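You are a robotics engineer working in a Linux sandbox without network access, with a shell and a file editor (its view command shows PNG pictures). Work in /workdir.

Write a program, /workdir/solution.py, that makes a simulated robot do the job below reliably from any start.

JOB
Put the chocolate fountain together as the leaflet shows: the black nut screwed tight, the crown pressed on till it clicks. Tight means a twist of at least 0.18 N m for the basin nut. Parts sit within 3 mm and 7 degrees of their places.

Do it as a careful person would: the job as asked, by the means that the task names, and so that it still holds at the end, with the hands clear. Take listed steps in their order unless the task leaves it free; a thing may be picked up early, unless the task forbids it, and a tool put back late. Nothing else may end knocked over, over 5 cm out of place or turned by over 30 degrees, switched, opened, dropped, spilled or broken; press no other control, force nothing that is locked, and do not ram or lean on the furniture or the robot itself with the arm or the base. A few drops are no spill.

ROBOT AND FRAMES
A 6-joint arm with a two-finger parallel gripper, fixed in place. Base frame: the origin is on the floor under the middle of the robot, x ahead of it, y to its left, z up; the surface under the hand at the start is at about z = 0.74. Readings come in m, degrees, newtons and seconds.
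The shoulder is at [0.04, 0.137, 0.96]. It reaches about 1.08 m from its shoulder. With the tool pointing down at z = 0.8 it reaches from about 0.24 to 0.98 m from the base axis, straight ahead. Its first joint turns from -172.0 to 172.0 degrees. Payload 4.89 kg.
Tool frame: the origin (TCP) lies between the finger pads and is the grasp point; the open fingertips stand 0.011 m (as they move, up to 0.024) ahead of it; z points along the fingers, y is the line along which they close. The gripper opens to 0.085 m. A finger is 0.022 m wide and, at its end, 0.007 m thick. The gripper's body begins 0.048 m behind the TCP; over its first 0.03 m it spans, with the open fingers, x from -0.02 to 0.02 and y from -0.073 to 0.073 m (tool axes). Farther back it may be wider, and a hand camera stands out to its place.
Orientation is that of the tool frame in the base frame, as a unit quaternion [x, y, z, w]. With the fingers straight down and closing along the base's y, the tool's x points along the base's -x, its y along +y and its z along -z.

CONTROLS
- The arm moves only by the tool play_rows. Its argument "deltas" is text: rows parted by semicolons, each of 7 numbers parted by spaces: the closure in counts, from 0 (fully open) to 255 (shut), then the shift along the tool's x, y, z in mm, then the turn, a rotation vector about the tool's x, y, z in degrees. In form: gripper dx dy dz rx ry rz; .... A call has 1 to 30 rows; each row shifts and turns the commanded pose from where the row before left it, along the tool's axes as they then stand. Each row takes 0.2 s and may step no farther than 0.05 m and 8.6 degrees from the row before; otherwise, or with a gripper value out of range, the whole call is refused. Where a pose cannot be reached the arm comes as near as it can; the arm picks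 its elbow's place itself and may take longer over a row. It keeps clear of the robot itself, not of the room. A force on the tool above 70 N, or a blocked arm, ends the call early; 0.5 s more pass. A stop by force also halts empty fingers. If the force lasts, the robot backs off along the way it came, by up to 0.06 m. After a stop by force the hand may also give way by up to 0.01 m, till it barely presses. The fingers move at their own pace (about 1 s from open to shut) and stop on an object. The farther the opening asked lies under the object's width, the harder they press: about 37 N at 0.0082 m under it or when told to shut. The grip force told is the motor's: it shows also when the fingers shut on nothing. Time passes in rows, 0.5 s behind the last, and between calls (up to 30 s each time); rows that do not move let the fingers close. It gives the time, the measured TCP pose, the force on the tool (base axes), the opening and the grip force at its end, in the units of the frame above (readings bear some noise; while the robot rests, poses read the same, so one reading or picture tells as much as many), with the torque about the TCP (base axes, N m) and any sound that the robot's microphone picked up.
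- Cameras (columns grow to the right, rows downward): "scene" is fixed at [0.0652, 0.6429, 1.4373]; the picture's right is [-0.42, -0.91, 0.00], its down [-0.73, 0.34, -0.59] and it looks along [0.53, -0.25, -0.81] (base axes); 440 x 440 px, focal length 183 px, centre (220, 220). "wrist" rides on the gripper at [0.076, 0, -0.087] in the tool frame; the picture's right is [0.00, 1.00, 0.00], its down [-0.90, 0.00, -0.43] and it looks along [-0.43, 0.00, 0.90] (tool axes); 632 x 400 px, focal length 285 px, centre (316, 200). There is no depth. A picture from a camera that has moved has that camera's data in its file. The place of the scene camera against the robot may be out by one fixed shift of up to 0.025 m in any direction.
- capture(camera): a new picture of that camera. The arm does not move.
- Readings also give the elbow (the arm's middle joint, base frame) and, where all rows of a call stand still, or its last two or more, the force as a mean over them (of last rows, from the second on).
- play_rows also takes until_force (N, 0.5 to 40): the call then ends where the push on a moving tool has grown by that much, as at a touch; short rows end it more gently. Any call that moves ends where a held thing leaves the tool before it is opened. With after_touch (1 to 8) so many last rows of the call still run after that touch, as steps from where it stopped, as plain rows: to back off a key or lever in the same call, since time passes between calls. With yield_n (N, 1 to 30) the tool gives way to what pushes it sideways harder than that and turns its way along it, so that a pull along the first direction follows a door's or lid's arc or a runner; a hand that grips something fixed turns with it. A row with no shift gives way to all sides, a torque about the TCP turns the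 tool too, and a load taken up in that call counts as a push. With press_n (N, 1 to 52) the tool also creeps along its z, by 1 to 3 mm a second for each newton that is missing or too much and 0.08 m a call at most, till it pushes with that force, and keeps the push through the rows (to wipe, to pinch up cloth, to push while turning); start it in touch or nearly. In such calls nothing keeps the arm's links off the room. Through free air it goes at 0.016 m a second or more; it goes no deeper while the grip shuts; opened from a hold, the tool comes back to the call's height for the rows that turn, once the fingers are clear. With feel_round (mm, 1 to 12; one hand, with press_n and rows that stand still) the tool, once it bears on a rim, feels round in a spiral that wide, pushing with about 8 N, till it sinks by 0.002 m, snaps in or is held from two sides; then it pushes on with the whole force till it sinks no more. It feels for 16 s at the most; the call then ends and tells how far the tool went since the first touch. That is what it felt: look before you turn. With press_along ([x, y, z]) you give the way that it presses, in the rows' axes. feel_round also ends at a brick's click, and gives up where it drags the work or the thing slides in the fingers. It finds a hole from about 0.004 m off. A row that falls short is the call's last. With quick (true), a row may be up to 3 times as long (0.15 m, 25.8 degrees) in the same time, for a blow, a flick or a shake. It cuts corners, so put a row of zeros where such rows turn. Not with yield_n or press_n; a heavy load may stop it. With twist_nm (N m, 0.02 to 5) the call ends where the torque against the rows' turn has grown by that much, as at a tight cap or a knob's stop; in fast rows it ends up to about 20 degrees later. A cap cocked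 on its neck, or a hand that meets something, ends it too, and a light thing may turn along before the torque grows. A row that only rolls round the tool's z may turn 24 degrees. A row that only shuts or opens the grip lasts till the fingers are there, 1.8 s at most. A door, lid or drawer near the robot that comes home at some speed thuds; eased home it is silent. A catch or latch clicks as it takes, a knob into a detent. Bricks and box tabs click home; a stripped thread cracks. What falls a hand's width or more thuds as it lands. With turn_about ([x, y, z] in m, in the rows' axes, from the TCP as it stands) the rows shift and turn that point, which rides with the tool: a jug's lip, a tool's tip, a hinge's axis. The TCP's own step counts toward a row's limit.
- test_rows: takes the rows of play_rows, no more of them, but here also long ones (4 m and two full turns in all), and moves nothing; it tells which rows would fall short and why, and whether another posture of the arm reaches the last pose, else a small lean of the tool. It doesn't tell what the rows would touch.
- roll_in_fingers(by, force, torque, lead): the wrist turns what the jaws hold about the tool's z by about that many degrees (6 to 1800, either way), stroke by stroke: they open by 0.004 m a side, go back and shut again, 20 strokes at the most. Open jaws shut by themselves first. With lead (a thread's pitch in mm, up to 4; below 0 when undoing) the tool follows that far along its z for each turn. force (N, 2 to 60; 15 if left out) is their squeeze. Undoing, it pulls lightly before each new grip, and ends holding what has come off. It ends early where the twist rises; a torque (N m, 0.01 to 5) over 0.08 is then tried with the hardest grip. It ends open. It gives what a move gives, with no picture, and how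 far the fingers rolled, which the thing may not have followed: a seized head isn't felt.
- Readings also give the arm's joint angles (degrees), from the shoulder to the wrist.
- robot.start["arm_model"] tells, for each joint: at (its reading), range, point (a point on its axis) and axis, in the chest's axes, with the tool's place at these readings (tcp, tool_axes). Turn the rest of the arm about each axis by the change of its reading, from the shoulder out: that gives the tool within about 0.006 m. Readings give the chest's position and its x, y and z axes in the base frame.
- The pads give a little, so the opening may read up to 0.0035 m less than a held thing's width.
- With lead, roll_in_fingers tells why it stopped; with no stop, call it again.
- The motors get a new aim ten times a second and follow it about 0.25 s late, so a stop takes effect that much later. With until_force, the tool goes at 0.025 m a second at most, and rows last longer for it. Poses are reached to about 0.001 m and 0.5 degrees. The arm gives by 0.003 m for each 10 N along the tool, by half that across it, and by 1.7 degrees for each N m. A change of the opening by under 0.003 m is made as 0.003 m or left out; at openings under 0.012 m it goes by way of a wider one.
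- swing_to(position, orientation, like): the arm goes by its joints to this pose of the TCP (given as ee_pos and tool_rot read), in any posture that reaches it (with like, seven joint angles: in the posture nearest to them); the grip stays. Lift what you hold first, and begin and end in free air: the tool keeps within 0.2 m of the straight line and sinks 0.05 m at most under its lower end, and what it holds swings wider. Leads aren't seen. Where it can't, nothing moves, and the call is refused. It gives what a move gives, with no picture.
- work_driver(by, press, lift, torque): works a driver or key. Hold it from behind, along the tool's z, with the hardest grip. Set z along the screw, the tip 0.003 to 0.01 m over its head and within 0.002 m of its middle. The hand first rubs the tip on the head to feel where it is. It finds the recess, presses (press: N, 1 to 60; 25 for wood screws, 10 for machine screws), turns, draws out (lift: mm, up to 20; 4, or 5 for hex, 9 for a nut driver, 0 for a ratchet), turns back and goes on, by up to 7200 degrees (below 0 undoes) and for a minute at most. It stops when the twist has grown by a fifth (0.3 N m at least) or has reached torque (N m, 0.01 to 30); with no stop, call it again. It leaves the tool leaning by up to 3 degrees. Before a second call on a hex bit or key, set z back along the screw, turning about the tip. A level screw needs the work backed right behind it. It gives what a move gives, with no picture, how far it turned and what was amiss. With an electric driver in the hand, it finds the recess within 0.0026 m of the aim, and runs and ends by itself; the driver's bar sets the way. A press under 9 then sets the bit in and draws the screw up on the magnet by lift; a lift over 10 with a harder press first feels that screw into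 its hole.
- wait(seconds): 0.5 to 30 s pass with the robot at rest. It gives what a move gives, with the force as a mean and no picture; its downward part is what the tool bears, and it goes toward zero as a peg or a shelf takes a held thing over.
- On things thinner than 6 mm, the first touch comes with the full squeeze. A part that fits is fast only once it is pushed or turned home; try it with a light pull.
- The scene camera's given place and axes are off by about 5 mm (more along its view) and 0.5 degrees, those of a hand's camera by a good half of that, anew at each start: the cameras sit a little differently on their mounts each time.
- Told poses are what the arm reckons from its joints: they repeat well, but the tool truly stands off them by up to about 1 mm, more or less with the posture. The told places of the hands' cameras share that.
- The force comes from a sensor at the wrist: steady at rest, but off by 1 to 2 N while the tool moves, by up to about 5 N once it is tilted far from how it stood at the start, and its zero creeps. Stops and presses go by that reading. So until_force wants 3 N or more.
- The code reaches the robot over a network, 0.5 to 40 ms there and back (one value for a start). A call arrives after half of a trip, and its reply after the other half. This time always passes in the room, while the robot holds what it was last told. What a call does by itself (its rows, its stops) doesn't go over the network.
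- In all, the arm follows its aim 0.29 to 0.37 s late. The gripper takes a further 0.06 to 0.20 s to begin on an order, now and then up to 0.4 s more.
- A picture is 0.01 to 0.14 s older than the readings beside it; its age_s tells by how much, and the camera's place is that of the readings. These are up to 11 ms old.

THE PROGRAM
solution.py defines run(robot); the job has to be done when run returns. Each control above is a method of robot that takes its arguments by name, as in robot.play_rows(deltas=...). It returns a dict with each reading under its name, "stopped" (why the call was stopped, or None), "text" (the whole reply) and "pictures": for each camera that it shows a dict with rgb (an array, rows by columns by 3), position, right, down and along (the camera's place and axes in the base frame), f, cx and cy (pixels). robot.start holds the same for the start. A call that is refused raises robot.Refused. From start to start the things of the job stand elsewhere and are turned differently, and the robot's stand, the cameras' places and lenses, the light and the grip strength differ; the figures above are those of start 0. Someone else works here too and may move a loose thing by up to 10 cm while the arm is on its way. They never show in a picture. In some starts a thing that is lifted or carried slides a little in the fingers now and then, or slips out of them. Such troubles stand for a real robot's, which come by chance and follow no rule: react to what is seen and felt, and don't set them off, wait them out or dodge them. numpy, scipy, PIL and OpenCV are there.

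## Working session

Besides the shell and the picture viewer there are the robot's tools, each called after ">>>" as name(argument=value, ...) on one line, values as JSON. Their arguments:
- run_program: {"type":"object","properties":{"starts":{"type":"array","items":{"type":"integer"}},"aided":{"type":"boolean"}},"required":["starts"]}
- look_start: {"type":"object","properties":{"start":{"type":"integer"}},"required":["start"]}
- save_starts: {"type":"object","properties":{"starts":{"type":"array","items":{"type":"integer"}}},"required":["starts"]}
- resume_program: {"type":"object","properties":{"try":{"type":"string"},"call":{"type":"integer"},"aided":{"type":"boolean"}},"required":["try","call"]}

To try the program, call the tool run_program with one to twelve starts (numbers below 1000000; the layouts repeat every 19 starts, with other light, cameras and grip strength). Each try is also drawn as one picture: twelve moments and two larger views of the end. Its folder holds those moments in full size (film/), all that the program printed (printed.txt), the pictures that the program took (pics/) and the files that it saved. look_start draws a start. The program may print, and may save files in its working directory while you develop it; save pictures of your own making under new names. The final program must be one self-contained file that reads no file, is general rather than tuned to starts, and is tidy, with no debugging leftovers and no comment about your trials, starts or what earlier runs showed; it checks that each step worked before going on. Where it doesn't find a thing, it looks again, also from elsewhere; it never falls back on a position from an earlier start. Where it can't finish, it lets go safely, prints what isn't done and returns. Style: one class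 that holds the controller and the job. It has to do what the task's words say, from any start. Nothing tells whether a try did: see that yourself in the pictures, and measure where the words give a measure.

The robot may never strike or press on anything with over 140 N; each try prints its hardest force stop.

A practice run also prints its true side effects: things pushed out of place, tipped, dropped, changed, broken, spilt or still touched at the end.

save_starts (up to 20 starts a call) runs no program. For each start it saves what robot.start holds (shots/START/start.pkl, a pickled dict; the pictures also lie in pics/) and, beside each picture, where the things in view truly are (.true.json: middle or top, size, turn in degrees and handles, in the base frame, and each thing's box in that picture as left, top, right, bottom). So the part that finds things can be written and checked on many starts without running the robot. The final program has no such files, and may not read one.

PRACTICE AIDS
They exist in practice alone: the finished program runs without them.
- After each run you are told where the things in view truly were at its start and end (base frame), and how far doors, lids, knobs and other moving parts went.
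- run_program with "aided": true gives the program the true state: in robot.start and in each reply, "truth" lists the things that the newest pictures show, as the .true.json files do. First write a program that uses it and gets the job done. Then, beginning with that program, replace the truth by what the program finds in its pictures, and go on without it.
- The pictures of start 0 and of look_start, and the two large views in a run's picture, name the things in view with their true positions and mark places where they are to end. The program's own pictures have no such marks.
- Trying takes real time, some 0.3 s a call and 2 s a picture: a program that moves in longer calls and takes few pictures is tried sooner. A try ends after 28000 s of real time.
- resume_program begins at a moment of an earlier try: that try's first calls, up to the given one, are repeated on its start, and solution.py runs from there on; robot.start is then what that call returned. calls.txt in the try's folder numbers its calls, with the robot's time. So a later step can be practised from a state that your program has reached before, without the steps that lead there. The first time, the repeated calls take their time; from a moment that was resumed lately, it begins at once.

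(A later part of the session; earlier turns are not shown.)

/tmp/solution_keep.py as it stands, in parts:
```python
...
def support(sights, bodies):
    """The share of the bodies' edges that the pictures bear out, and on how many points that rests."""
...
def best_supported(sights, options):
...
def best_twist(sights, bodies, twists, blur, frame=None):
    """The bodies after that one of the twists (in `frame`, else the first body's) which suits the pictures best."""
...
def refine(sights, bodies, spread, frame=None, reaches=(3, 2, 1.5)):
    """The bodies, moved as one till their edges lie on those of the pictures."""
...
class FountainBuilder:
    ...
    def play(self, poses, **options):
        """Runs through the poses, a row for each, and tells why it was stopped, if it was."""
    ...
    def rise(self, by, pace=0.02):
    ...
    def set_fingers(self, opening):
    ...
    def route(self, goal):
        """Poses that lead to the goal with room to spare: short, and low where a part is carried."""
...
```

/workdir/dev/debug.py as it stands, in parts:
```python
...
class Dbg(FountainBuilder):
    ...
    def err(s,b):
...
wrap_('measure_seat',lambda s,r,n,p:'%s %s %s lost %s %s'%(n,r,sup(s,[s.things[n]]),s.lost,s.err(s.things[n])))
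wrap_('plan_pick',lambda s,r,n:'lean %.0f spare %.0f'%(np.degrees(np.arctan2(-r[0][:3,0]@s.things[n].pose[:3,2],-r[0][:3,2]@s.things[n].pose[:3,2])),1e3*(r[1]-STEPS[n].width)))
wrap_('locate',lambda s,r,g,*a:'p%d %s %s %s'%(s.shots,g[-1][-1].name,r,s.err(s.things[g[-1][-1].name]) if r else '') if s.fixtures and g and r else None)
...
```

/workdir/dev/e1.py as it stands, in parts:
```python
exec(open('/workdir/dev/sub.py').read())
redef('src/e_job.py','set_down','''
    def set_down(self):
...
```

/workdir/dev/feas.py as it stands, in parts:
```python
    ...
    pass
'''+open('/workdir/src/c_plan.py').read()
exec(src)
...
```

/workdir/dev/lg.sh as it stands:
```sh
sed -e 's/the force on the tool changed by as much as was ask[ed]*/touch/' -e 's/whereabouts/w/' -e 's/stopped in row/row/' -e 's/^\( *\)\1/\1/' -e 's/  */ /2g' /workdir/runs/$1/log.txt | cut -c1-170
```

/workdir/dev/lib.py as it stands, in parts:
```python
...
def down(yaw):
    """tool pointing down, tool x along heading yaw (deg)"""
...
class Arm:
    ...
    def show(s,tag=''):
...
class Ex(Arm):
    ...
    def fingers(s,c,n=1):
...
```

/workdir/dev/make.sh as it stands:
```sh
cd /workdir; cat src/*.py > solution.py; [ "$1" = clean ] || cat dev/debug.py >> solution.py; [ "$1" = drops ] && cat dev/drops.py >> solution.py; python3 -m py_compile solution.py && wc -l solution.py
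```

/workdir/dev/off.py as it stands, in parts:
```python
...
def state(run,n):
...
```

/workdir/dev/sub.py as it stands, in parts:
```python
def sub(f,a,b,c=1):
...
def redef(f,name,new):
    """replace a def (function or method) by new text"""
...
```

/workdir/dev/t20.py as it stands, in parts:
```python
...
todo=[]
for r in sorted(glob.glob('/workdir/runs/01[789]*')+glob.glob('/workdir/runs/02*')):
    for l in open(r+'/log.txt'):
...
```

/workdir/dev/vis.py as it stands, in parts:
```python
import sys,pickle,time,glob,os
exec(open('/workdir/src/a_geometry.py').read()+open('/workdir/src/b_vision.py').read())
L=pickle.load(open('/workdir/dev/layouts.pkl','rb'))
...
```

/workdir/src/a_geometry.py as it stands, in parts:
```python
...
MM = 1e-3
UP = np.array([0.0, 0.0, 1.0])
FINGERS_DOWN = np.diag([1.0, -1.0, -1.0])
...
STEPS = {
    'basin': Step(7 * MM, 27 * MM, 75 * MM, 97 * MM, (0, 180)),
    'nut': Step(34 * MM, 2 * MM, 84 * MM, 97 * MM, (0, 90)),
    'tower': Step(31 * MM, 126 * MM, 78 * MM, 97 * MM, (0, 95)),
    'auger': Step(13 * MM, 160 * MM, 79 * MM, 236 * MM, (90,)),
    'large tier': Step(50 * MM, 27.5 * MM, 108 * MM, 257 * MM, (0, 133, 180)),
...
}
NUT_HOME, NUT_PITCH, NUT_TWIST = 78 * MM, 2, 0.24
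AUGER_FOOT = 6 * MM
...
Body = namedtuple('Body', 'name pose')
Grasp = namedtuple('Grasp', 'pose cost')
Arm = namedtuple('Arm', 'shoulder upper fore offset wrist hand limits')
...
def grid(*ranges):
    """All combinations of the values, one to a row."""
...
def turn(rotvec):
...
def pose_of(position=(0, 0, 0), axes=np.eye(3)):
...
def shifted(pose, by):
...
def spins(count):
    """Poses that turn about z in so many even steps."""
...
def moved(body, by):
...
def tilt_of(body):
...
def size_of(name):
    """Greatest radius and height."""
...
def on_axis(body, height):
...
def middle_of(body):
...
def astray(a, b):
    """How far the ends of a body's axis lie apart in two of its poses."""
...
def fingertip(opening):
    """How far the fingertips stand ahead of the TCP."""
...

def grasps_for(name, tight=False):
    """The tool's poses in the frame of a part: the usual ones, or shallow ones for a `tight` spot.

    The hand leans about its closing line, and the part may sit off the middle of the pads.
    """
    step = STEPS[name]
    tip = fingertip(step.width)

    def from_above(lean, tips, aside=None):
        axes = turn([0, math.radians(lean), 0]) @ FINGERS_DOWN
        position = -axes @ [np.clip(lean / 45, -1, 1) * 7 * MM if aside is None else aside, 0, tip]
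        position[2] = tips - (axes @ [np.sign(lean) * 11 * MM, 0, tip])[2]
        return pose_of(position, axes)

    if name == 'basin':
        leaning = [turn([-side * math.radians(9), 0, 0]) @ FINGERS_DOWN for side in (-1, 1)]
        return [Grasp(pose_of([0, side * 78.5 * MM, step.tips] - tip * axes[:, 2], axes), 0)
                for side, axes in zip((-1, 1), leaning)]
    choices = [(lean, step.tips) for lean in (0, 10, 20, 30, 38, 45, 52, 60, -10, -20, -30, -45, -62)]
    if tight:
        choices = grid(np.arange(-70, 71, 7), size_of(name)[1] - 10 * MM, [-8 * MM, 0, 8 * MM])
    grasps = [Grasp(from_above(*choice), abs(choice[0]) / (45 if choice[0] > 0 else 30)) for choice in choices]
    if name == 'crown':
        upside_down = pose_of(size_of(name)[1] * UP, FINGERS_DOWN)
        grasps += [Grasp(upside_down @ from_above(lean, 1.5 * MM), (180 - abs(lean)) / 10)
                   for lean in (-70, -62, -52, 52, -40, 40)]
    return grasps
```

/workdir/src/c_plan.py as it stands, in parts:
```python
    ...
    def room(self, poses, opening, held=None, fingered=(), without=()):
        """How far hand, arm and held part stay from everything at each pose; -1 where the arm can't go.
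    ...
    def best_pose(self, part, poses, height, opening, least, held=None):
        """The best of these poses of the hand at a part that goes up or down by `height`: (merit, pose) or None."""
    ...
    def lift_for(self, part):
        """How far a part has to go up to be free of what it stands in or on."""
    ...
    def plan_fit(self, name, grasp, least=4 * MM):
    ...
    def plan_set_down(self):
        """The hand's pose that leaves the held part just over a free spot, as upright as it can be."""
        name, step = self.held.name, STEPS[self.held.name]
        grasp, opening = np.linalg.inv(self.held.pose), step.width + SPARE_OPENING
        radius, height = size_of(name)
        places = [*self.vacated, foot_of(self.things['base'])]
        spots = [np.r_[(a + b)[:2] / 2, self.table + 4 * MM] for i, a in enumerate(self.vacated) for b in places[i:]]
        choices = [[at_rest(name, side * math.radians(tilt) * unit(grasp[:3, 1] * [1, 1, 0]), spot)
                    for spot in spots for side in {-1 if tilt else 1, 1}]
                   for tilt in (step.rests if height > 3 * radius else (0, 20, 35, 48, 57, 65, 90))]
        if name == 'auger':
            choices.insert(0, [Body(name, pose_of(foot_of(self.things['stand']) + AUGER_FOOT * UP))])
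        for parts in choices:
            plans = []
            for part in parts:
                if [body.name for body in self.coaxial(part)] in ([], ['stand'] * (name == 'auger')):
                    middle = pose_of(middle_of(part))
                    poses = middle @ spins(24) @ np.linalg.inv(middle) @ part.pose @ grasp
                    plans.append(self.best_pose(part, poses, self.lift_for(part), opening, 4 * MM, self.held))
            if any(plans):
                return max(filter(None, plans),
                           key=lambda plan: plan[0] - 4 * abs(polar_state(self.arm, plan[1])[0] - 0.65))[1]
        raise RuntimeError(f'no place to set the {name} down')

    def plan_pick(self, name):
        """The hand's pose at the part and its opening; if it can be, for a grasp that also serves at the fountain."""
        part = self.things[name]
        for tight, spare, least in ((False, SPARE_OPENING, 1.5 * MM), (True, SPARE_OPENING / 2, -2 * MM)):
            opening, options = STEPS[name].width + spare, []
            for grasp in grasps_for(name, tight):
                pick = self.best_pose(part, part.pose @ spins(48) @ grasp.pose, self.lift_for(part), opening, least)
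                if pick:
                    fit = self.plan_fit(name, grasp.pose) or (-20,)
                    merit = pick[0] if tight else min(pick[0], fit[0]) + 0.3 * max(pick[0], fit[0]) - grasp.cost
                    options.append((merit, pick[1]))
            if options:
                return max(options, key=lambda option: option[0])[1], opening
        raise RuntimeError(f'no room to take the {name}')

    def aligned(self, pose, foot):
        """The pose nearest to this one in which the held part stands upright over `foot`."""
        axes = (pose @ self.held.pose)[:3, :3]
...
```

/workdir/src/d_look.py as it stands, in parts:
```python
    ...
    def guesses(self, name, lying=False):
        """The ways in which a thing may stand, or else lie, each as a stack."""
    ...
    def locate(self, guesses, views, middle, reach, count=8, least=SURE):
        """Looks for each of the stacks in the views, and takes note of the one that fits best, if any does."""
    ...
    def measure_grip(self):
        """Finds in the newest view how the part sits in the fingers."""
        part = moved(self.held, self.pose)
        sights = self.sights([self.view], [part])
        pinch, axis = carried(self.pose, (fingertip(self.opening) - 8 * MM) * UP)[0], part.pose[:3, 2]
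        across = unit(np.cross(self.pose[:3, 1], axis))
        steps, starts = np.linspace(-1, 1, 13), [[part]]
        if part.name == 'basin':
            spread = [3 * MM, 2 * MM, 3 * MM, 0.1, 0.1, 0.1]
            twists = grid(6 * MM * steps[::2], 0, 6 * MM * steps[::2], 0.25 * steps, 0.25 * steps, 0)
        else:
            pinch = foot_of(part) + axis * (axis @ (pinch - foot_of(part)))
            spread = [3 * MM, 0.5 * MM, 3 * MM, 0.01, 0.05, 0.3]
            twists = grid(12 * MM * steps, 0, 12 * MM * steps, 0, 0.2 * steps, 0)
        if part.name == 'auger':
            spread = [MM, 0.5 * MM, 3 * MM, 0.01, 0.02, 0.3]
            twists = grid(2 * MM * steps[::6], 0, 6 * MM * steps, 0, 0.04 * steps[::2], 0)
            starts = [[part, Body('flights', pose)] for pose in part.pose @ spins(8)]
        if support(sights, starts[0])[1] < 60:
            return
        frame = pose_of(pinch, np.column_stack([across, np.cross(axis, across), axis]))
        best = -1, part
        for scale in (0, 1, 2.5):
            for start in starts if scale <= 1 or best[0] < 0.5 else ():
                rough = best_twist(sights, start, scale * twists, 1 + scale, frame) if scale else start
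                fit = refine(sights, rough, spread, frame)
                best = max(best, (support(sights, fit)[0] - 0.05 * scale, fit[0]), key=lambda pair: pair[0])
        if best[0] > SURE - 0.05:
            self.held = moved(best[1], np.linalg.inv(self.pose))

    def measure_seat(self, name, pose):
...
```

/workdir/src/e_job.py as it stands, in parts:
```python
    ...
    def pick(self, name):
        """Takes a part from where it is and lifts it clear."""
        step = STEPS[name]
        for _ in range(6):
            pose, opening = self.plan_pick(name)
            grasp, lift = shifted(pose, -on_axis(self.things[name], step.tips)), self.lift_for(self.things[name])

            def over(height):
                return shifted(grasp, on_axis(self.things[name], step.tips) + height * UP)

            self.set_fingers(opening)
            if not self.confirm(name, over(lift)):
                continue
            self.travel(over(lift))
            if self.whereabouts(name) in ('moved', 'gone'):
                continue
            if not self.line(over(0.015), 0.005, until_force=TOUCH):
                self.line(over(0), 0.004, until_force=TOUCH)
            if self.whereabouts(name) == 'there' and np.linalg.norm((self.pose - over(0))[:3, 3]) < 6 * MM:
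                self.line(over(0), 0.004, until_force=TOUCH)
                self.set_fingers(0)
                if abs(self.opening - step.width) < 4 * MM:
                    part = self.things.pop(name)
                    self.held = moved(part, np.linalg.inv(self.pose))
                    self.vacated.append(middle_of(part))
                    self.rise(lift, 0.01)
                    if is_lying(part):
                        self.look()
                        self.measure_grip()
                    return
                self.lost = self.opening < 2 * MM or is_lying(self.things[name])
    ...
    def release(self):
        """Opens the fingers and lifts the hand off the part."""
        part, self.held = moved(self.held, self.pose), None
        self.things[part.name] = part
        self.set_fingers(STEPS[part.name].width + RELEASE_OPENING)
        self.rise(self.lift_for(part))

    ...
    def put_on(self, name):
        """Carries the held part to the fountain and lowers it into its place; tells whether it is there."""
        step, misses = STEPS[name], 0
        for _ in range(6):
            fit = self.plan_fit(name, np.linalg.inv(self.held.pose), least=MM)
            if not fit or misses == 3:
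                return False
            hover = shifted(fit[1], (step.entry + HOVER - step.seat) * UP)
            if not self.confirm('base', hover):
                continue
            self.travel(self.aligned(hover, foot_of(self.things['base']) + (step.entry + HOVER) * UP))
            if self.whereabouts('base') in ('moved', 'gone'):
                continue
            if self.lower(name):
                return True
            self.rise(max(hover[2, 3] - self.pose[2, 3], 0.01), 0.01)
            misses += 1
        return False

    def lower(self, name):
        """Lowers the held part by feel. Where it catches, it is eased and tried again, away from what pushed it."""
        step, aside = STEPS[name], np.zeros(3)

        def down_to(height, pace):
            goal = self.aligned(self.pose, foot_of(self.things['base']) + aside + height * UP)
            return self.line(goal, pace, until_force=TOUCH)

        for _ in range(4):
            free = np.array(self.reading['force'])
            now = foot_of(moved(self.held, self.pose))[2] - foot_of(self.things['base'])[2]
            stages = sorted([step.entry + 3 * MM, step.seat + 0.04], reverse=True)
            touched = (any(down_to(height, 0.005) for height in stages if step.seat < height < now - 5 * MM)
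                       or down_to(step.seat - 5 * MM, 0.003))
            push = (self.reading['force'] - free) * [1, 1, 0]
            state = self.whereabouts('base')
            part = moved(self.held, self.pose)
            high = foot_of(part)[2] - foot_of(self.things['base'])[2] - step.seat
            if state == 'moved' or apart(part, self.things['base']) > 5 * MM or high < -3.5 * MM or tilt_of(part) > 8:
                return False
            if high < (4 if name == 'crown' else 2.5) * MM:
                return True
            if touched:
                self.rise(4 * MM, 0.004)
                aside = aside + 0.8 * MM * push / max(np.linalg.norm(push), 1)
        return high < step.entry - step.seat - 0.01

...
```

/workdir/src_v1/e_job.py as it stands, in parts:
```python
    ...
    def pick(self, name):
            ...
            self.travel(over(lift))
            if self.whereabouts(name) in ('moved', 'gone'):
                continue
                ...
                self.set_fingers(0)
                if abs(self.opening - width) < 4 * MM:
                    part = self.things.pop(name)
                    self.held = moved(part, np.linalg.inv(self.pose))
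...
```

```bash
cd /workdir; cat > /tmp/e3.py <<'EOF'
exec(open('/workdir/dev/sub.py').read())
sub('src/a_geometry.py',"Grasp = namedtuple('Grasp', 'pose cost')","Grasp = namedtuple('Grasp', 'pose width cost')")
sub('src/a_geometry.py','''NUT_HOME, NUT_PITCH''','''# The sections by which a long part can be picked up from the table, as (width, tips), in mm.
SECTIONS = {
    'tower': [(31, 128), (37, 95), (43, 60), (49, 25)],
    'auger': [(13, 160), (22, 120), (22, 95), (22, 70)],
}
NUT_HOME, NUT_PITCH''')
redef('src/a_geometry.py','grasps_for','''
def grasps_for(name, tight=False):
    """The ways to hold a part, with the tool's pose in its frame: the usual ones, or those for a `tight` spot."""
    step = STEPS[name]

    def leaning(lean, tips, aside=None, depth=0, width=step.width):
        """The hand leans about its closing line; the part's axis crosses the pads `depth` behind their ends."""
        axes, tip = turn([0, math.radians(lean), 0]) @ FINGERS_DOWN, fingertip(width)
        position = -axes @ [np.clip(lean / 45, -1, 1) * 7 * MM if aside is None else aside, 0, tip - depth]
        position[2] = tips - (axes @ [np.sign(lean) * 11 * MM, 0, tip])[2]
        return Grasp(pose_of(position, axes), width, abs(lean) / (45 if lean > 0 else 30))

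    if name == 'basin':
        poses = [pose_of([0, side * 78.5 * MM, step.tips], turn([-side * math.radians(9), 0, 0]) @ FINGERS_DOWN)
                 for side in (-1, 1)]
        return [Grasp(pose @ pose_of(-fingertip(step.width) * UP), step.width, 0) for pose in poses]
    if not tight:
        grasps = [leaning(lean, step.tips) for lean in (0, 10, 20, 30, 38, 45, 52, 60, -10, -20, -30, -45, -62)]
    elif name in SECTIONS:
        grasps = [leaning(lean, tips * MM, 0, 6 * MM, width * MM)
                  for width, tips in SECTIONS[name] for lean in (50, 70, 90, -50, -70, -90)]
    else:
        grasps = [leaning(lean, size_of(name)[1] - 10 * MM, aside * MM)
                  for lean, aside in grid(np.arange(-70, 71, 7), [-8, 0, 8])]
    if name == 'crown':
        upside_down = pose_of(size_of(name)[1] * UP, FINGERS_DOWN)
        grasps += [Grasp(upside_down @ leaning(lean, 1.5 * MM).pose, step.width, (180 - abs(lean)) / 10)
                   for lean in (-70, -62, -52, 52, -40, 40)]
    return grasps
''')
redef('src/c_plan.py','plan_pick','''
    def plan_pick(self, name):
        """The hand's pose at the part, the width it grips and its opening; if it can be, fit for the fountain too."""
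        part = self.things[name]
        for tight, spare, least in ((False, SPARE_OPENING, 1.5 * MM), (True, SPARE_OPENING / 2, -2 * MM)):
            options = []
            for grasp in grasps_for(name, tight):
                poses, opening = part.pose @ spins(48) @ grasp.pose, grasp.width + spare
                pick = self.best_pose(part, poses, self.lift_for(part), opening, least)
                if pick:
                    fit = self.plan_fit(name, grasp.pose) or (-20,)
                    merit = pick[0] if tight else min(pick[0], fit[0]) + 0.3 * max(pick[0], fit[0]) - grasp.cost
                    options.append((merit, pick[1], grasp.width, opening))
            if options:
                return max(options, key=lambda option: option[0])[1:]
        raise RuntimeError(f'no room to take the {name}')
''')
sub('src/c_plan.py','np.linalg.inv(self.held.pose), step.width + SPARE_OPENING','np.linalg.inv(self.held.pose), self.opening + SPARE_OPENING')
sub('src/e_job.py','''        step = STEPS[name]
        for _ in range(6):
            pose, opening = self.plan_pick(name)
            grasp, lift = shifted(pose, -on_axis(self.things[name], step.tips)), self.lift_for(self.things[name])

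            def over(height):
                return shifted(grasp, on_axis(self.things[name], step.tips) + height * UP)
''','''        for _ in range(6):
            pose, width, opening = self.plan_pick(name)
            along = (np.linalg.inv(self.things[name].pose) @ pose)[2, 3]
            grasp, lift = shifted(pose, -on_axis(self.things[name], along)), self.lift_for(self.things[name])

            def over(height):
                return shifted(grasp, on_axis(self.things[name], along) + height * UP)
''')
sub('src/e_job.py','''                if abs(self.opening - step.width) < 4 * MM:
                    part = self.things.pop''','''                if abs(self.opening - width) < 4 * MM:
                    part = self.things.pop''')
sub('src/e_job.py','''        self.set_fingers(STEPS[part.name].width + RELEASE_OPENING)
        self.rise(self.lift_for(part))''','''        self.set_fingers(max(self.opening, STEPS[part.name].width) + RELEASE_OPENING)
        self.rise(self.lift_for(part))''')
sub('src/e_job.py','''            if not fit or misses == 3:''','''            if not fit or misses == 3 or self.opening > step.width + 3 * MM:''')
sub('src/e_job.py','''        """Lowers the held part by feel. Where it catches, it is eased and tried again, away from what pushed it."""
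''','''        """Lowers the held part by feel; tells whether it is down.

        The nut, where it catches, feels round for its post. Other parts are eased and moved away from the push.
        """
''')
sub('src/e_job.py','''            if touched:
                self.rise(4 * MM, 0.004)''','''            if touched and name == 'nut':
                self.play([self.pose] * 10, press_n=6, feel_round=2, press_along=(-UP @ self.pose[:3, :3]).tolist())
            elif touched:
                self.rise(4 * MM, 0.004)''')
sub('src/d_look.py','''        best = -1, part
        for scale in (0, 1, 2.5):
            for start in starts if scale <= 1 or best[0] < 0.5 else ():
                rough = best_twist(sights, start, scale * twists, 1 + scale, frame) if scale else start
                fit = refine(sights, rough, spread, frame)
                best = max(best, (support(sights, fit)[0] - 0.05 * scale, fit[0]), key=lambda pair: pair[0])
        if best[0] > SURE - 0.05:
            self.held = moved(best[1], np.linalg.inv(self.pose))
''','''        share, (part, *_) = best_supported(sights, [refine(sights, start, spread, frame) for start in starts])
        for scale in (1, 2.5):
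            rough = [best_twist(sights, start, scale * twists, 1 + scale, frame) for start in starts]
            rival, (other, *_) = best_supported(sights, [refine(sights, bodies, spread, frame) for bodies in rough])
            if rival > max(share + min(15 * astray(part, other), 0.2), SURE + 0.05 * (scale - 1)):
                share, part = rival, other
            if share > 0.55:
                break
        if share > SURE - 0.05:
            self.held = moved(part, np.linalg.inv(self.pose))
''')
sub('src/d_look.py','''        """Finds in the newest view how the part sits in the fingers."""''','''        """Finds in the newest view how the part sits in the fingers. The farther a slide, the plainer it must show."""''')
sub('dev/debug.py',"'lean %.0f spare %.0f'%(np.degrees(np.arctan2(-r[0][:3,0]@s.things[n].pose[:3,2],-r[0][:3,2]@s.things[n].pose[:3,2])),1e3*(r[1]-STEPS[n].width))","'lean %.0f width %.0f spare %.0f'%(np.degrees(np.arctan2(-r[0][:3,0]@s.things[n].pose[:3,2],-r[0][:3,2]@s.things[n].pose[:3,2])),1e3*r[1],1e3*(r[2]-r[1]))")
EOF
python3 /tmp/e3.py; bash dev/make.sh; awk 'length>120 {print FILENAME":"FNR": "length": "$0}' src/*.py;  OMP_NUM_THREADS=1 python3 dev/t20.py | awk '{e=$NF; if (e>2.5) print}'
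cat > dev/t21.py <<'EOF'
exec(open('/workdir/dev/off.py').read())
for run,n,name in (('024_start49',39,'tower'),('024_start49',62,'tower'),('022_start2',51,'auger')):
    b=state(run,n); t=time.time()
    if n!=39: b.locate(b.guesses(name,True),[b.view],middle_of(b.things[name]),.12,4,.2)
    pose,w,o=b.plan_pick(name); p=b.things[name]; rel=np.linalg.inv(p.pose)@pose
    print(run,err(b,name),'width',w,'rel',rel[:3,3],'z axis',pose[:3,2],'room',b.room(pose[None],o,None,[name],[name]),time.time()-t)
    b.vacated.append(middle_of(p)); b.held=moved(b.things.pop(name),np.linalg.inv(pose)); b.pose=shifted(pose,.04*UP); b.opening=w
    q=b.plan_set_down(); part=moved(b.held,q); print(' set down',middle_of(part),tilt_of(part),q[:3,2]); print(len(b.route(shifted(q,b.lift_for(part)*UP))))
    b.held=None; b.things[name]=part; pose,w,o=b.plan_pick(name); print(' repick',w,o,pose[:3,2])
EOF
OMP_NUM_THREADS=1 python3 dev/t21.py; cat dev/drops.py
```

```text
1593 solution.py
024_start49 err [-0.6  0.1  0. ] tilt 95/95 width 0.049 rel [-0.015  0.     0.036] z axis [-0.077 -0.041 -0.996] room [0.03] 0.6438851356506348
 set down [0.204 0.645 0.766] 95.0 [-0.044 -0.075 -0.996]
7
 repick 0.031 0.051000000000000004 [-0.287 -0.497 -0.819]
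024_start49 err [-0.4 -0.1  0. ] tilt 95/95 width 0.049 rel [-0.015 -0.     0.036] z axis [-0.077 -0.041 -0.996] room [0.034] 1.3331043720245361
 set down [0.204 0.645 0.766] 95.0 [-0.044 -0.075 -0.996]
7
 repick 0.031 0.051000000000000004 [-0.287 -0.497 -0.819]
022_start2 err [-3.1 -2.3 -1.5] tilt 90/90 width 0.022 rel [-0.018 -0.005  0.131] z axis [-0.145  0.214 -0.966] room [0.012] 1.6464667320251465
 set down [0.283 0.573 0.754] 90.0 [-0. -0. -1.]
28
 repick 0.013000000000000001 0.033 [-0.354 -0.612 -0.707]


FORCE={'tower':(30,45),'auger':(0,10),'crown':(60,110)}
class Drop(Dbg):
    forced=()
    def put_on(s,name):
        if name in FORCE and name not in s.forced:
            s.forced+=(name,); R=np.random.default_rng(int(s.mount[0,3]*1e7)+s.robot.n); part=moved(s.held,s.pose)
            for k in range(3000):
                way=unit((foot_of(s.things['base'])-foot_of(part))*[1,1,0])
                spot=np.r_[middle_of(part)[:2],s.table+R.uniform(.015,.03)+.03*(name=='auger')]+way*R.uniform(0.03,.15)+R.normal(0,.015,3)*[1,1,0]
                t=math.radians(R.uniform(*FORCE[name]))*(1-k/4000)
                p=at_rest(name,t*level(R.uniform(0,7)),spot); pose=p.pose@spins(24)[R.integers(24)]@np.linalg.inv(s.held.pose)
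                if s.room(pose[None],s.opening,s.held)[0]>.012 and np.linalg.norm(Rotation.from_matrix(pose[:3,:3]@s.pose[:3,:3].T).as_rotvec())<2: break
            try: s.travel(pose)
            except RuntimeError: s.forced=s.forced[:-1]; raise
            part=moved(s.held,s.pose); s.held=None; s.set_fingers(STEPS[name].width+.02); s.play([s.pose]*5)
            s.things[name]=part; s.lost=True; say('FORCED DROP',name,'tilt %.0f'%tilt_of(part),'c%d'%s.robot.n)
            raise RuntimeError('forced '+name)
        return super().put_on(name)
def run(robot):
    b=Drop(Proxy(robot))
    try: b.build()
    except Exception: traceback.print_exc(file=LOG); LOG.flush(); raise
    say('END c%d t%.0f'%(b.robot.n,b.reading['clock']),b.done)Traceback (most recent call last):
  File "/workdir/dev/t20.py", line 6, in <module>
    for l in open(r+'/log.txt'):
             ~~~~^^^^^^^^^^^^^^
FileNotFoundError: [Errno 2] No such file or directory: '/workdir/runs/025_start46/log.txt'
```

```bash
cd /workdir; sed -i "s#glob.glob('/workdir/runs/02\*')):#glob.glob('/workdir/runs/02[0-4]*')):#" dev/t20.py; OMP_NUM_THREADS=1 python3 dev/t20.py | awk '{e=$NF; if (e>2.5) print}'
```

```text
017_start1 16 basin near 0.18 far 0.78 move [ 2. -0. -3.] err old 3.8 new 2.8
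017_start7 36 tower near 0.47 far 0.63 move [ 0.  0. -5.] err old 2.4 new 2.6
020_start12 74 tower near 0.07 far 0.74 move [-4.  0. -2.] err old 27.0 new 9.0
022_start15 40 tower near 0.17 far 0.57 move [ 6.  7. -5.] err old 26.1 new 7.5
024_start46 34 nut near 0.29 far 0.52 move [-3. -4. 10.] err old 18.4 new 7.5
024_start46 35 nut near 0.55 far 0.55 move [-0. -0.  0.] err old 3.4 new 3.4
```

>>> run_program(starts=[49,46,50,51,52,53], aided=true)

```text
start 49: the program ran to its end; ended at 1907 s after 522 calls; force stops 0; side effects: none; picture: runs/028_start49/film.png
truly, at the start (base frame, m): fountain base middle [0.442, 0.509, 0.788], turned -158.0 degrees; fountain basin middle [0.2, 0.492, 0.761], turned -103.0 degrees; fountain tower middle [0.204, 0.645, 0.819], turned 38.0 degrees; white auger middle [0.675, 0.712, 0.835], turned -73.0 degrees; large fountain tier middle [0.692, 0.58, 0.761], turned -171.0 degrees; medium fountain tier middle [0.518, 0.698, 0.758], turned 146.0 degrees; small fountain tier middle [0.373, 0.7, 0.756], turned -86.0 degrees; basin nut middle [0.472, 0.33, 0.746], turned -180.0 degrees; fountain crown middle [0.123, 0.762, 0.756], turned 25.0 degrees
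truly, at the end (base frame, m): fountain base middle [0.443, 0.509, 0.788], turned -163.0 degrees; fountain basin middle [0.444, 0.506, 0.836], turned -129.0 degrees; fountain tower middle [0.444, 0.506, 0.897], turned 8.0 degrees; white auger middle [0.676, 0.71, 0.835], turned -71.0 degrees; large fountain tier middle [0.692, 0.58, 0.761], turned -171.0 degrees; medium fountain tier middle [0.518, 0.698, 0.758], turned 146.0 degrees; small fountain tier middle [0.373, 0.7, 0.756], turned -86.0 degrees; fountain crown middle [0.123, 0.762, 0.756], turned 25.0 degrees
truly, parts that move: pink box lid flap turns from 90 (shut) to 0 (open) degrees: 0 at the start, 0 to 0 on the way, 0 at the end; pink box left lid wing turns from 90 (shut) to 0 (open) degrees: 0 at the start, 0 to 0 on the way, 0 at the end; pink box lid turns from 90 (shut) to 0 (open) degrees: 0 at the start, 0 to 0 on the way, 0 at the end; pink box right lid wing turns from 90 (shut) to 0 (open) degrees: 0 at the start, 0 to 0 on the way, 0 at the end; pink box back wall turns from 90 (shut) to 0 (open) degrees: -0 at the start, -0 to -0 on the way, -0 at the end; pink box right back ear turns from 90 (shut) to 0 (open) degrees: 0 at the start, 0 to 0 on the way, 0 at the end; pink box left back ear turns from 90 (shut) to 0 (open) degrees: 0 at the start, 0 to 0 on the way, 0 at the end
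The basin is in place.
The nut is in place.
The tower is in place.
Trouble: the auger slipped out of the fingers.
Trouble: the auger is nowhere to be seen.
Trouble: the auger is nowhere to be seen.
Trouble: the auger is nowhere to be seen.
Trouble: the auger is nowhere to be seen.
Trouble: the auger is nowhere to be seen.
Trouble: the auger is nowhere to be seen.
Trouble: the auger is nowhere to be seen.
Trouble: the auger is nowhere to be seen.
Trouble: the auger is nowhere to be seen.
Trouble: the auger is nowhere to be seen.
Trouble: the auger is nowhere to be seen.
Trouble: the auger is nowhere to be seen.
Trouble: the auger is nowhere to be seen.
Trouble: the auger would not go on.
Not done: auger, large tier, medium tier, small tier, crown.

start 46: the program ran to its end; ended at 671 s after 268 calls; force stops 0; side effects: none; picture: runs/028_start46/film.png
truly, at the start (base frame, m): fountain base middle [0.405, 0.542, 0.788], turned -12.0 degrees; fountain basin middle [0.171, 0.453, 0.761], turned -63.0 degrees; fountain tower middle [0.265, 0.631, 0.819], turned 117.0 degrees; white auger middle [0.713, 0.678, 0.835], turned -71.0 degrees; large fountain tier middle [0.672, 0.43, 0.761], turned -151.0 degrees; medium fountain tier middle [0.584, 0.661, 0.758], turned -85.0 degrees; small fountain tier middle [0.4, 0.721, 0.756], turned -114.0 degrees; fountain crown middle [0.11, 0.724, 0.756], turned 172.0 degrees; pink box left lid wing middle [-0.139, 0.487, 0.741], turned to 0.0 degrees (shut 90.0, open 0.0); box leaflet middle [-0.36, 0.709, 0.873], turned 0.0 degrees; pink box left back ear middle [-0.25, 0.497, 0.741], turned to 0.0 degrees (shut 90.0, open 0.0); pink box lid middle [-0.142, 0.39, 0.741], turned to 0.0 degrees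 (shut 90.0, open 0.0); pink box lid flap middle [-0.04, 0.39, 0.741], turned to 0.0 degrees (shut 90.0, open 0.0); pink box back wall middle [-0.249, 0.39, 0.741], turned to -0.0 degrees (shut 90.0, open 0.0)
truly, at the end (base frame, m): fountain base middle [0.404, 0.541, 0.788], turned -11.0 degrees; fountain basin middle [0.405, 0.545, 0.836], turned -89.0 degrees; fountain tower middle [0.404, 0.545, 0.897], turned 97.0 degrees; white auger middle [0.405, 0.544, 0.908], turned -64.0 degrees; large fountain tier middle [0.404, 0.545, 0.869], turned -124.0 degrees; medium fountain tier middle [0.404, 0.545, 0.907], turned -142.0 degrees; small fountain tier middle [0.404, 0.545, 0.943], turned 92.0 degrees; fountain crown middle [0.404, 0.545, 0.982], turned 122.0 degrees
truly, parts that move: pink box left lid wing turns from 90 (shut) to 0 (open) degrees: 0 at the start, 0 to 0 on the way, 0 at the end; pink box left back ear turns from 90 (shut) to 0 (open) degrees: 0 at the start, 0 to 0 on the way, 0 at the end; pink box lid turns from 90 (shut) to 0 (open) degrees: 0 at the start, 0 to 0 on the way, 0 at the end; pink box lid flap turns from 90 (shut) to 0 (open) degrees: 0 at the start, 0 to 0 on the way, 0 at the end; pink box back wall turns from 90 (shut) to 0 (open) degrees: -0 at the start, -0 to -0 on the way, -0 at the end; pink box right lid wing turns from 90 (shut) to 0 (open) degrees: 0 at the start, 0 to 0 on the way, 0 at the end; pink box right back ear turns from 90 (shut) to 0 (open) degrees: 0 at the start, 0 to 0 on the way, 0 at the end; pink box left side turns from 90 (shut) to 0 (open) degrees: 0 at the start, 0 to 0 on the way, 0 at the end
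The basin is in place.
The nut is in place.
The tower is in place.
The auger is in place.
The large tier is in place.
The medium tier is in place.
The small tier is in place.
Trouble: the crown slipped out of the fingers.
The crown is in place.
The fountain is together.

start 50: the program ran to its end; ended at 572 s after 220 calls; force stops 0; side effects: none; picture: runs/028_start50/film.png
truly, at the start (base frame, m): fountain base middle [0.431, 0.565, 0.788], turned 85.0 degrees; fountain basin middle [0.221, 0.535, 0.761], turned 177.0 degrees; fountain tower middle [0.258, 0.81, 0.819], turned 34.0 degrees; white auger middle [0.734, 0.731, 0.835], turned -90.0 degrees; large fountain tier middle [0.809, 0.578, 0.761], turned 1.0 degrees; medium fountain tier middle [0.627, 0.69, 0.758], turned -96.0 degrees; small fountain tier middle [0.487, 0.706, 0.756], turned 77.0 degrees; basin nut middle [0.534, 0.428, 0.746], turned 154.0 degrees; fountain crown middle [0.352, 0.722, 0.756], turned -160.0 degrees; pink box lid flap middle [0.06, 0.44, 0.741], turned to 0.0 degrees (shut 90.0, open 0.0)
truly, at the end (base frame, m): fountain base middle [0.431, 0.565, 0.788], turned 81.0 degrees; fountain basin middle [0.428, 0.565, 0.836], turned 162.0 degrees; fountain tower middle [0.428, 0.565, 0.897], turned 11.0 degrees; white auger middle [0.428, 0.566, 0.908], turned -82.0 degrees; large fountain tier middle [0.428, 0.565, 0.869], turned 16.0 degrees; medium fountain tier middle [0.428, 0.565, 0.908], turned -148.0 degrees; small fountain tier middle [0.428, 0.565, 0.942], turned -81.0 degrees; fountain crown middle [0.428, 0.565, 0.982], turned 124.0 degrees
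truly, parts that move: pink box lid flap turns from 90 (shut) to 0 (open) degrees: 0 at the start, 0 to 0 on the way, 0 at the end; pink box lid turns from 90 (shut) to 0 (open) degrees: 0 at the start, 0 to 0 on the way, 0 at the end; pink box left lid wing turns from 90 (shut) to 0 (open) degrees: 0 at the start, 0 to 0 on the way, 0 at the end; pink box right lid wing turns from 90 (shut) to 0 (open) degrees: 0 at the start, 0 to 0 on the way, 0 at the end; pink box back wall turns from 90 (shut) to 0 (open) degrees: -0 at the start, -0 to -0 on the way, -0 at the end; pink box left back ear turns from 90 (shut) to 0 (open) degrees: 0 at the start, 0 to 0 on the way, 0 at the end; pink box right back ear turns from 90 (shut) to 0 (open) degrees: 0 at the start, 0 to 0 on the way, 0 at the end
The basin is in place.
The nut is in place.
The tower is in place.
The auger is in place.
The large tier is in place.
The medium tier is in place.
The small tier is in place.
The crown is in place.
The fountain is together.

start 51: the program ran to its end; ended at 581 s after 223 calls; force stops 0; side effects: none; picture: runs/028_start51/film.png
truly, at the start (base frame, m): fountain base middle [0.313, 0.567, 0.788], turned -6.0 degrees; fountain basin middle [0.138, 0.367, 0.761], turned 83.0 degrees; fountain tower middle [0.028, 0.619, 0.819], turned 117.0 degrees; white auger middle [0.57, 0.674, 0.835], turned -108.0 degrees; large fountain tier middle [0.519, 0.469, 0.761], turned -158.0 degrees; medium fountain tier middle [0.413, 0.716, 0.758], turned 1.0 degrees; small fountain tier middle [0.255, 0.721, 0.756], turned -78.0 degrees; basin nut middle [0.284, 0.423, 0.746], turned 121.0 degrees; fountain crown middle [0.001, 0.788, 0.756], turned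 101.0 degrees; pink box lid flap middle [-0.14, 0.39, 0.741], turned to 0.0 degrees (shut 90.0, open 0.0); pink box left lid wing middle [-0.239, 0.487, 0.741], turned to 0.0 degrees (shut 90.0, open 0.0); pink box lid middle [-0.242, 0.39, 0.741], turned to 0.0 degrees (shut 90.0, open 0.0)
truly, at the end (base frame, m): fountain base middle [0.312, 0.566, 0.788], turned -13.0 degrees; fountain basin middle [0.314, 0.57, 0.836], turned 87.0 degrees; fountain tower middle [0.313, 0.57, 0.897], turned 86.0 degrees; white auger middle [0.312, 0.569, 0.908], turned -100.0 degrees; large fountain tier middle [0.313, 0.57, 0.869], turned -144.0 degrees; medium fountain tier middle [0.313, 0.57, 0.907], turned 54.0 degrees; small fountain tier middle [0.313, 0.57, 0.943], turned -78.0 degrees; fountain crown middle [0.313, 0.57, 0.982], turned 70.0 degrees
truly, parts that move: pink box lid flap turns from 90 (shut) to 0 (open) degrees: 0 at the start, 0 to 0 on the way, 0 at the end; pink box left lid wing turns from 90 (shut) to 0 (open) degrees: 0 at the start, 0 to 0 on the way, 0 at the end; pink box lid turns from 90 (shut) to 0 (open) degrees: 0 at the start, 0 to 0 on the way, 0 at the end; pink box right lid wing turns from 90 (shut) to 0 (open) degrees: 0 at the start, 0 to 0 on the way, 0 at the end; pink box right back ear turns from 90 (shut) to 0 (open) degrees: 0 at the start, 0 to 0 on the way, 0 at the end
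The basin is in place.
The nut is in place.
The tower is in place.
The auger is in place.
The large tier is in place.
The medium tier is in place.
The small tier is in place.
The crown is in place.
The fountain is together.

start 52: the program ran to its end; ended at 578 s after 221 calls; force stops 0; side effects: none; picture: runs/028_start52/film.png
truly, at the start (base frame, m): fountain base middle [0.465, 0.568, 0.788], turned 2.0 degrees; fountain basin middle [0.241, 0.482, 0.761], turned -150.0 degrees; fountain tower middle [0.189, 0.801, 0.819], turned 128.0 degrees; white auger middle [0.793, 0.642, 0.835], turned -87.0 degrees; large fountain tier middle [0.676, 0.51, 0.761], turned -105.0 degrees; medium fountain tier middle [0.594, 0.667, 0.758], turned -82.0 degrees; small fountain tier middle [0.306, 0.665, 0.756], turned -113.0 degrees; basin nut middle [0.565, 0.43, 0.746], turned -88.0 degrees; fountain crown middle [0.178, 0.681, 0.756], turned 34.0 degrees; pink box lid flap middle [0.01, 0.39, 0.741], turned to 0.0 degrees (shut 90.0, open 0.0); pink box left lid wing middle [-0.089, 0.487, 0.741], turned to 0.0 degrees (shut 90.0, open 0.0); pink box lid middle [-0.092, 0.39, 0.741], turned to 0.0 degrees (shut 90.0, open 0.0); pink box right lid wing middle [-0.089, 0.293, 0.741], turned to 0.0 degrees (shut 90.0, open 0.0)
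truly, at the end (base frame, m): fountain base middle [0.464, 0.568, 0.788], turned -2.0 degrees; fountain basin middle [0.465, 0.572, 0.836], turned -169.0 degrees; fountain tower middle [0.465, 0.572, 0.897], turned 98.0 degrees; white auger middle [0.464, 0.571, 0.908], turned -72.0 degrees; large fountain tier middle [0.465, 0.572, 0.869], turned -96.0 degrees; medium fountain tier middle [0.466, 0.572, 0.907], turned -172.0 degrees; small fountain tier middle [0.466, 0.572, 0.943], turned -128.0 degrees; fountain crown middle [0.465, 0.572, 0.982], turned 11.0 degrees
truly, parts that move: pink box lid flap turns from 90 (shut) to 0 (open) degrees: 0 at the start, 0 to 0 on the way, 0 at the end; pink box left lid wing turns from 90 (shut) to 0 (open) degrees: 0 at the start, 0 to 0 on the way, 0 at the end; pink box lid turns from 90 (shut) to 0 (open) degrees: 0 at the start, 0 to 0 on the way, 0 at the end; pink box right lid wing turns from 90 (shut) to 0 (open) degrees: 0 at the start, 0 to 0 on the way, 0 at the end; pink box left back ear turns from 90 (shut) to 0 (open) degrees: 0 at the start, 0 to 0 on the way, 0 at the end; pink box back wall turns from 90 (shut) to 0 (open) degrees: -0 at the start, -0 to -0 on the way, -0 at the end; pink box right back ear turns from 90 (shut) to 0 (open) degrees: 0 at the start, 0 to 0 on the way, 0 at the end
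The basin is in place.
The nut is in place.
The tower is in place.
The auger is in place.
The large tier is in place.
The medium tier is in place.
The small tier is in place.
The crown is in place.
The fountain is together.

start 53: the program ran to its end; ended at 587 s after 219 calls; force stops 0; side effects: none; picture: runs/028_start53/film.png
truly, at the start (base frame, m): fountain base middle [0.334, 0.582, 0.788], turned -4.0 degrees; fountain basin middle [0.107, 0.524, 0.761], turned -88.0 degrees; fountain tower middle [0.083, 0.886, 0.819], turned 129.0 degrees; large fountain tier middle [0.608, 0.53, 0.761], turned -96.0 degrees; medium fountain tier middle [0.501, 0.758, 0.758], turned -83.0 degrees; small fountain tier middle [0.326, 0.759, 0.756], turned -117.0 degrees; basin nut middle [0.451, 0.533, 0.746], turned 51.0 degrees; fountain crown middle [0.196, 0.754, 0.756], turned 90.0 degrees; pink box left lid wing middle [-0.189, 0.537, 0.741], turned to 0.0 degrees (shut 90.0, open 0.0); pink box lid flap middle [-0.09, 0.44, 0.741], turned to 0.0 degrees (shut 90.0, open 0.0); pink box lid middle [-0.192, 0.44, 0.741], turned to 0.0 degrees (shut 90.0, open 0.0); pink box right lid wing middle [-0.189, 0.343, 0.741], turned to 0.0 degrees (shut 90.0, open 0.0)
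truly, at the end (base frame, m): fountain base middle [0.334, 0.582, 0.788], turned -12.0 degrees; fountain basin middle [0.334, 0.586, 0.836], turned -120.0 degrees; fountain tower middle [0.334, 0.587, 0.897], turned 99.0 degrees; white auger middle [0.334, 0.585, 0.908], turned -65.0 degrees; large fountain tier middle [0.334, 0.587, 0.869], turned -82.0 degrees; medium fountain tier middle [0.334, 0.587, 0.907], turned -140.0 degrees; small fountain tier middle [0.334, 0.587, 0.942], turned -115.0 degrees; fountain crown middle [0.334, 0.587, 0.982], turned 37.0 degrees
truly, parts that move: pink box left lid wing turns from 90 (shut) to 0 (open) degrees: 0 at the start, 0 to 0 on the way, 0 at the end; pink box lid flap turns from 90 (shut) to 0 (open) degrees: 0 at the start, 0 to 0 on the way, 0 at the end; pink box lid turns from 90 (shut) to 0 (open) degrees: 0 at the start, 0 to 0 on the way, 0 at the end; pink box right lid wing turns from 90 (shut) to 0 (open) degrees: 0 at the start, 0 to 0 on the way, 0 at the end; pink box back wall turns from 90 (shut) to 0 (open) degrees: -0 at the start, -0 to -0 on the way, -0 at the end; pink box left back ear turns from 90 (shut) to 0 (open) degrees: 0 at the start, 0 to 0 on the way, 0 at the end; pink box right back ear turns from 90 (shut) to 0 (open) degrees: 0 at the start, 0 to 0 on the way, 0 at the end
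The basin is in place.
The nut is in place.
The tower is in place.
The auger is in place.
The large tier is in place.
The medium tier is in place.
The small tier is in place.
The crown is in place.
The fountain is together.
```

```bash
cd /workdir; bash dev/lg.sh 028_start49 | sed -n '/install auger/,$p' | head -40; python3 dev/odd.py 028_start46 028_start5 | cut -c1-170
```

```text
install auger c106 t293
 pick auger c106 t293
  plan_pick lean 20 width 13 spare 20 
  w p37 auger there 0.63/148 err[ 0.3 0.4 -0.4] 
  w p38 auger there 0.59/148 err[ 0.1 0.1 -0.4] 
  w p39 auger there 0.63/201 err[-0.2 -0.1 -0.5] 
   ! c117 row 9: the held thing left the tool; the commanded pose is F [0.4, -0.1, -0.3] Tz -0.01 gap 0.0
  EXC pick RuntimeError('the auger slipped out of the fingers')
 EXC install RuntimeError('the auger slipped out of the fingers')
install auger c117 t315
 find_lost auger c117 t315
  search auger c119 t318
   locate p48 auger True err[-696.7 -347.8 -84.7] tilt 90/1 (4.9s)
   -> False
   w p51 base hidden 0.00/0 err[0.2 0.3 0.3] 
   search base c143 t428
    locate p52 auger True err[-231.9 -203.2 72.3] tilt 0/1 (3.8s)
    -> True
  measure_seat auger False 0.07/27 lost True err[-231.9 -203.3 73.3] tilt 0/1 (5.2s)
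  EXC find_lost RuntimeError('the auger is nowhere to be seen')
 EXC install RuntimeError('the auger is nowhere to be seen')
install auger c145 t432
 find_lost auger c145 t432
  search auger c147 t438
   locate p54 auger True err[-247.6 -520.4 -83.7] tilt 90/1 (4.3s)
   locate p63 auger True err[-696.6 -348.1 -84.7] tilt 90/1 (4.0s)
   -> False
   w p66 base hidden 0.00/0 err[0.2 0.7 0.3] 
   search base c175 t554
    locate p67 auger True err[-232.2 -203.5 72.3] tilt 0/1 (4.6s)
    -> True
  measure_seat auger False 0.04/29 lost True err[-232.1 -202.8 83.7] tilt 0/1 (6.2s)
  EXC find_lost RuntimeError('the auger is nowhere to be seen')
 EXC install RuntimeError('the auger is nowhere to be seen')
install auger c177 t559
 find_lost auger c177 t559
  search auger c179 t566
   locate p69 auger True err[-242.4 -520.3 -82.7] tilt 90/1 (5.1s)
   locate p78 auger True err[-695.9 -349. -83.7] tilt 90/1 (4.3s)
   -> False
028_start46 END c268 t671 [' 8
 [nut] measure_seat nut True 0.39/121 lost False err[0.7 0.6 0.3] tilt 0/0
 [crown] ! c211 row 4: the held thing left the tool; the commanded pose is F [0.6, -1.0, -0.3] Tz -0.04 gap 0.0
 [crown] EXC put_on RuntimeError('the crown slipped out of the fingers')
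 [crown] EXC install RuntimeError('the crown slipped out of the fingers')
 [crown] find_lost crown c211 t546
 [crown] search crown c213 t549
 [crown] locate p69 crown True err[-0.1 0.7 -0. ] tilt 180/180
 [crown] -> False
 [crown] set_down c226 t566
 [crown] -> False
 [crown] find_lost crown c231 t583
 [crown] search crown c233 t586
 [crown] locate p75 crown True err[ 0.4 0. -1.5] tilt 67/67 (6.9s)
 [crown] locate p77 crown True err[ 0.6 -0. -1.5] tilt 67/67 (4.5s)
028_start50 END c220 t572 [' 8
 [auger] w p41 base there 0.72/571 err[ 0.5 -0.3 -0.7] | g0.44 d0.0 a0.0 rel[ 1.2 2. -0.6] err[ 1.5 0.8 -2.3] tilt 0/0
028_start51 END c223 t581 [' 8
 [nut] ! c63 row 10: it sank and bears again, or is held from two sides; F [-0.3, 0.5, 1.5] Tz 0.01 gap 0.0336
 [nut] ! c64 row 3: touch F [0.1, 0.1, 0.3] Tz 0.0 gap 0.0336
 [auger] w p42 base there 0.67/563 err[ 0.6 0.7 -0.9] | g0.44 d0.0 a0.0 rel[-0.4 1.2 0.1] err[ 0.9 1.4 -1.8] tilt 0/0
028_start52 END c221 t578 [' 8
 [auger] w p41 base there 0.68/577 err[ 1.2 0.6 -0.5] | g0.43 d0.0 a0.0 rel[1. 1. 0.9] err[ 1.1 1.1 -0.5] tilt 0/0
028_start53 END c219 t587 [' 8
 [auger] w p41 base there 0.68/556 err[-0.4 1.6 0.6] | g0.42 d0.0 a0.0 rel[-0.2 1.4 0. ] err[ 0.2 1.5 -0.3] tilt 0/0
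```

```bash
cd /workdir; OMP_NUM_THREADS=1 python3 dev/show.py 028_start49 40:stand 41:stand 42:stand 45:stand
```

```text
(no output)
```

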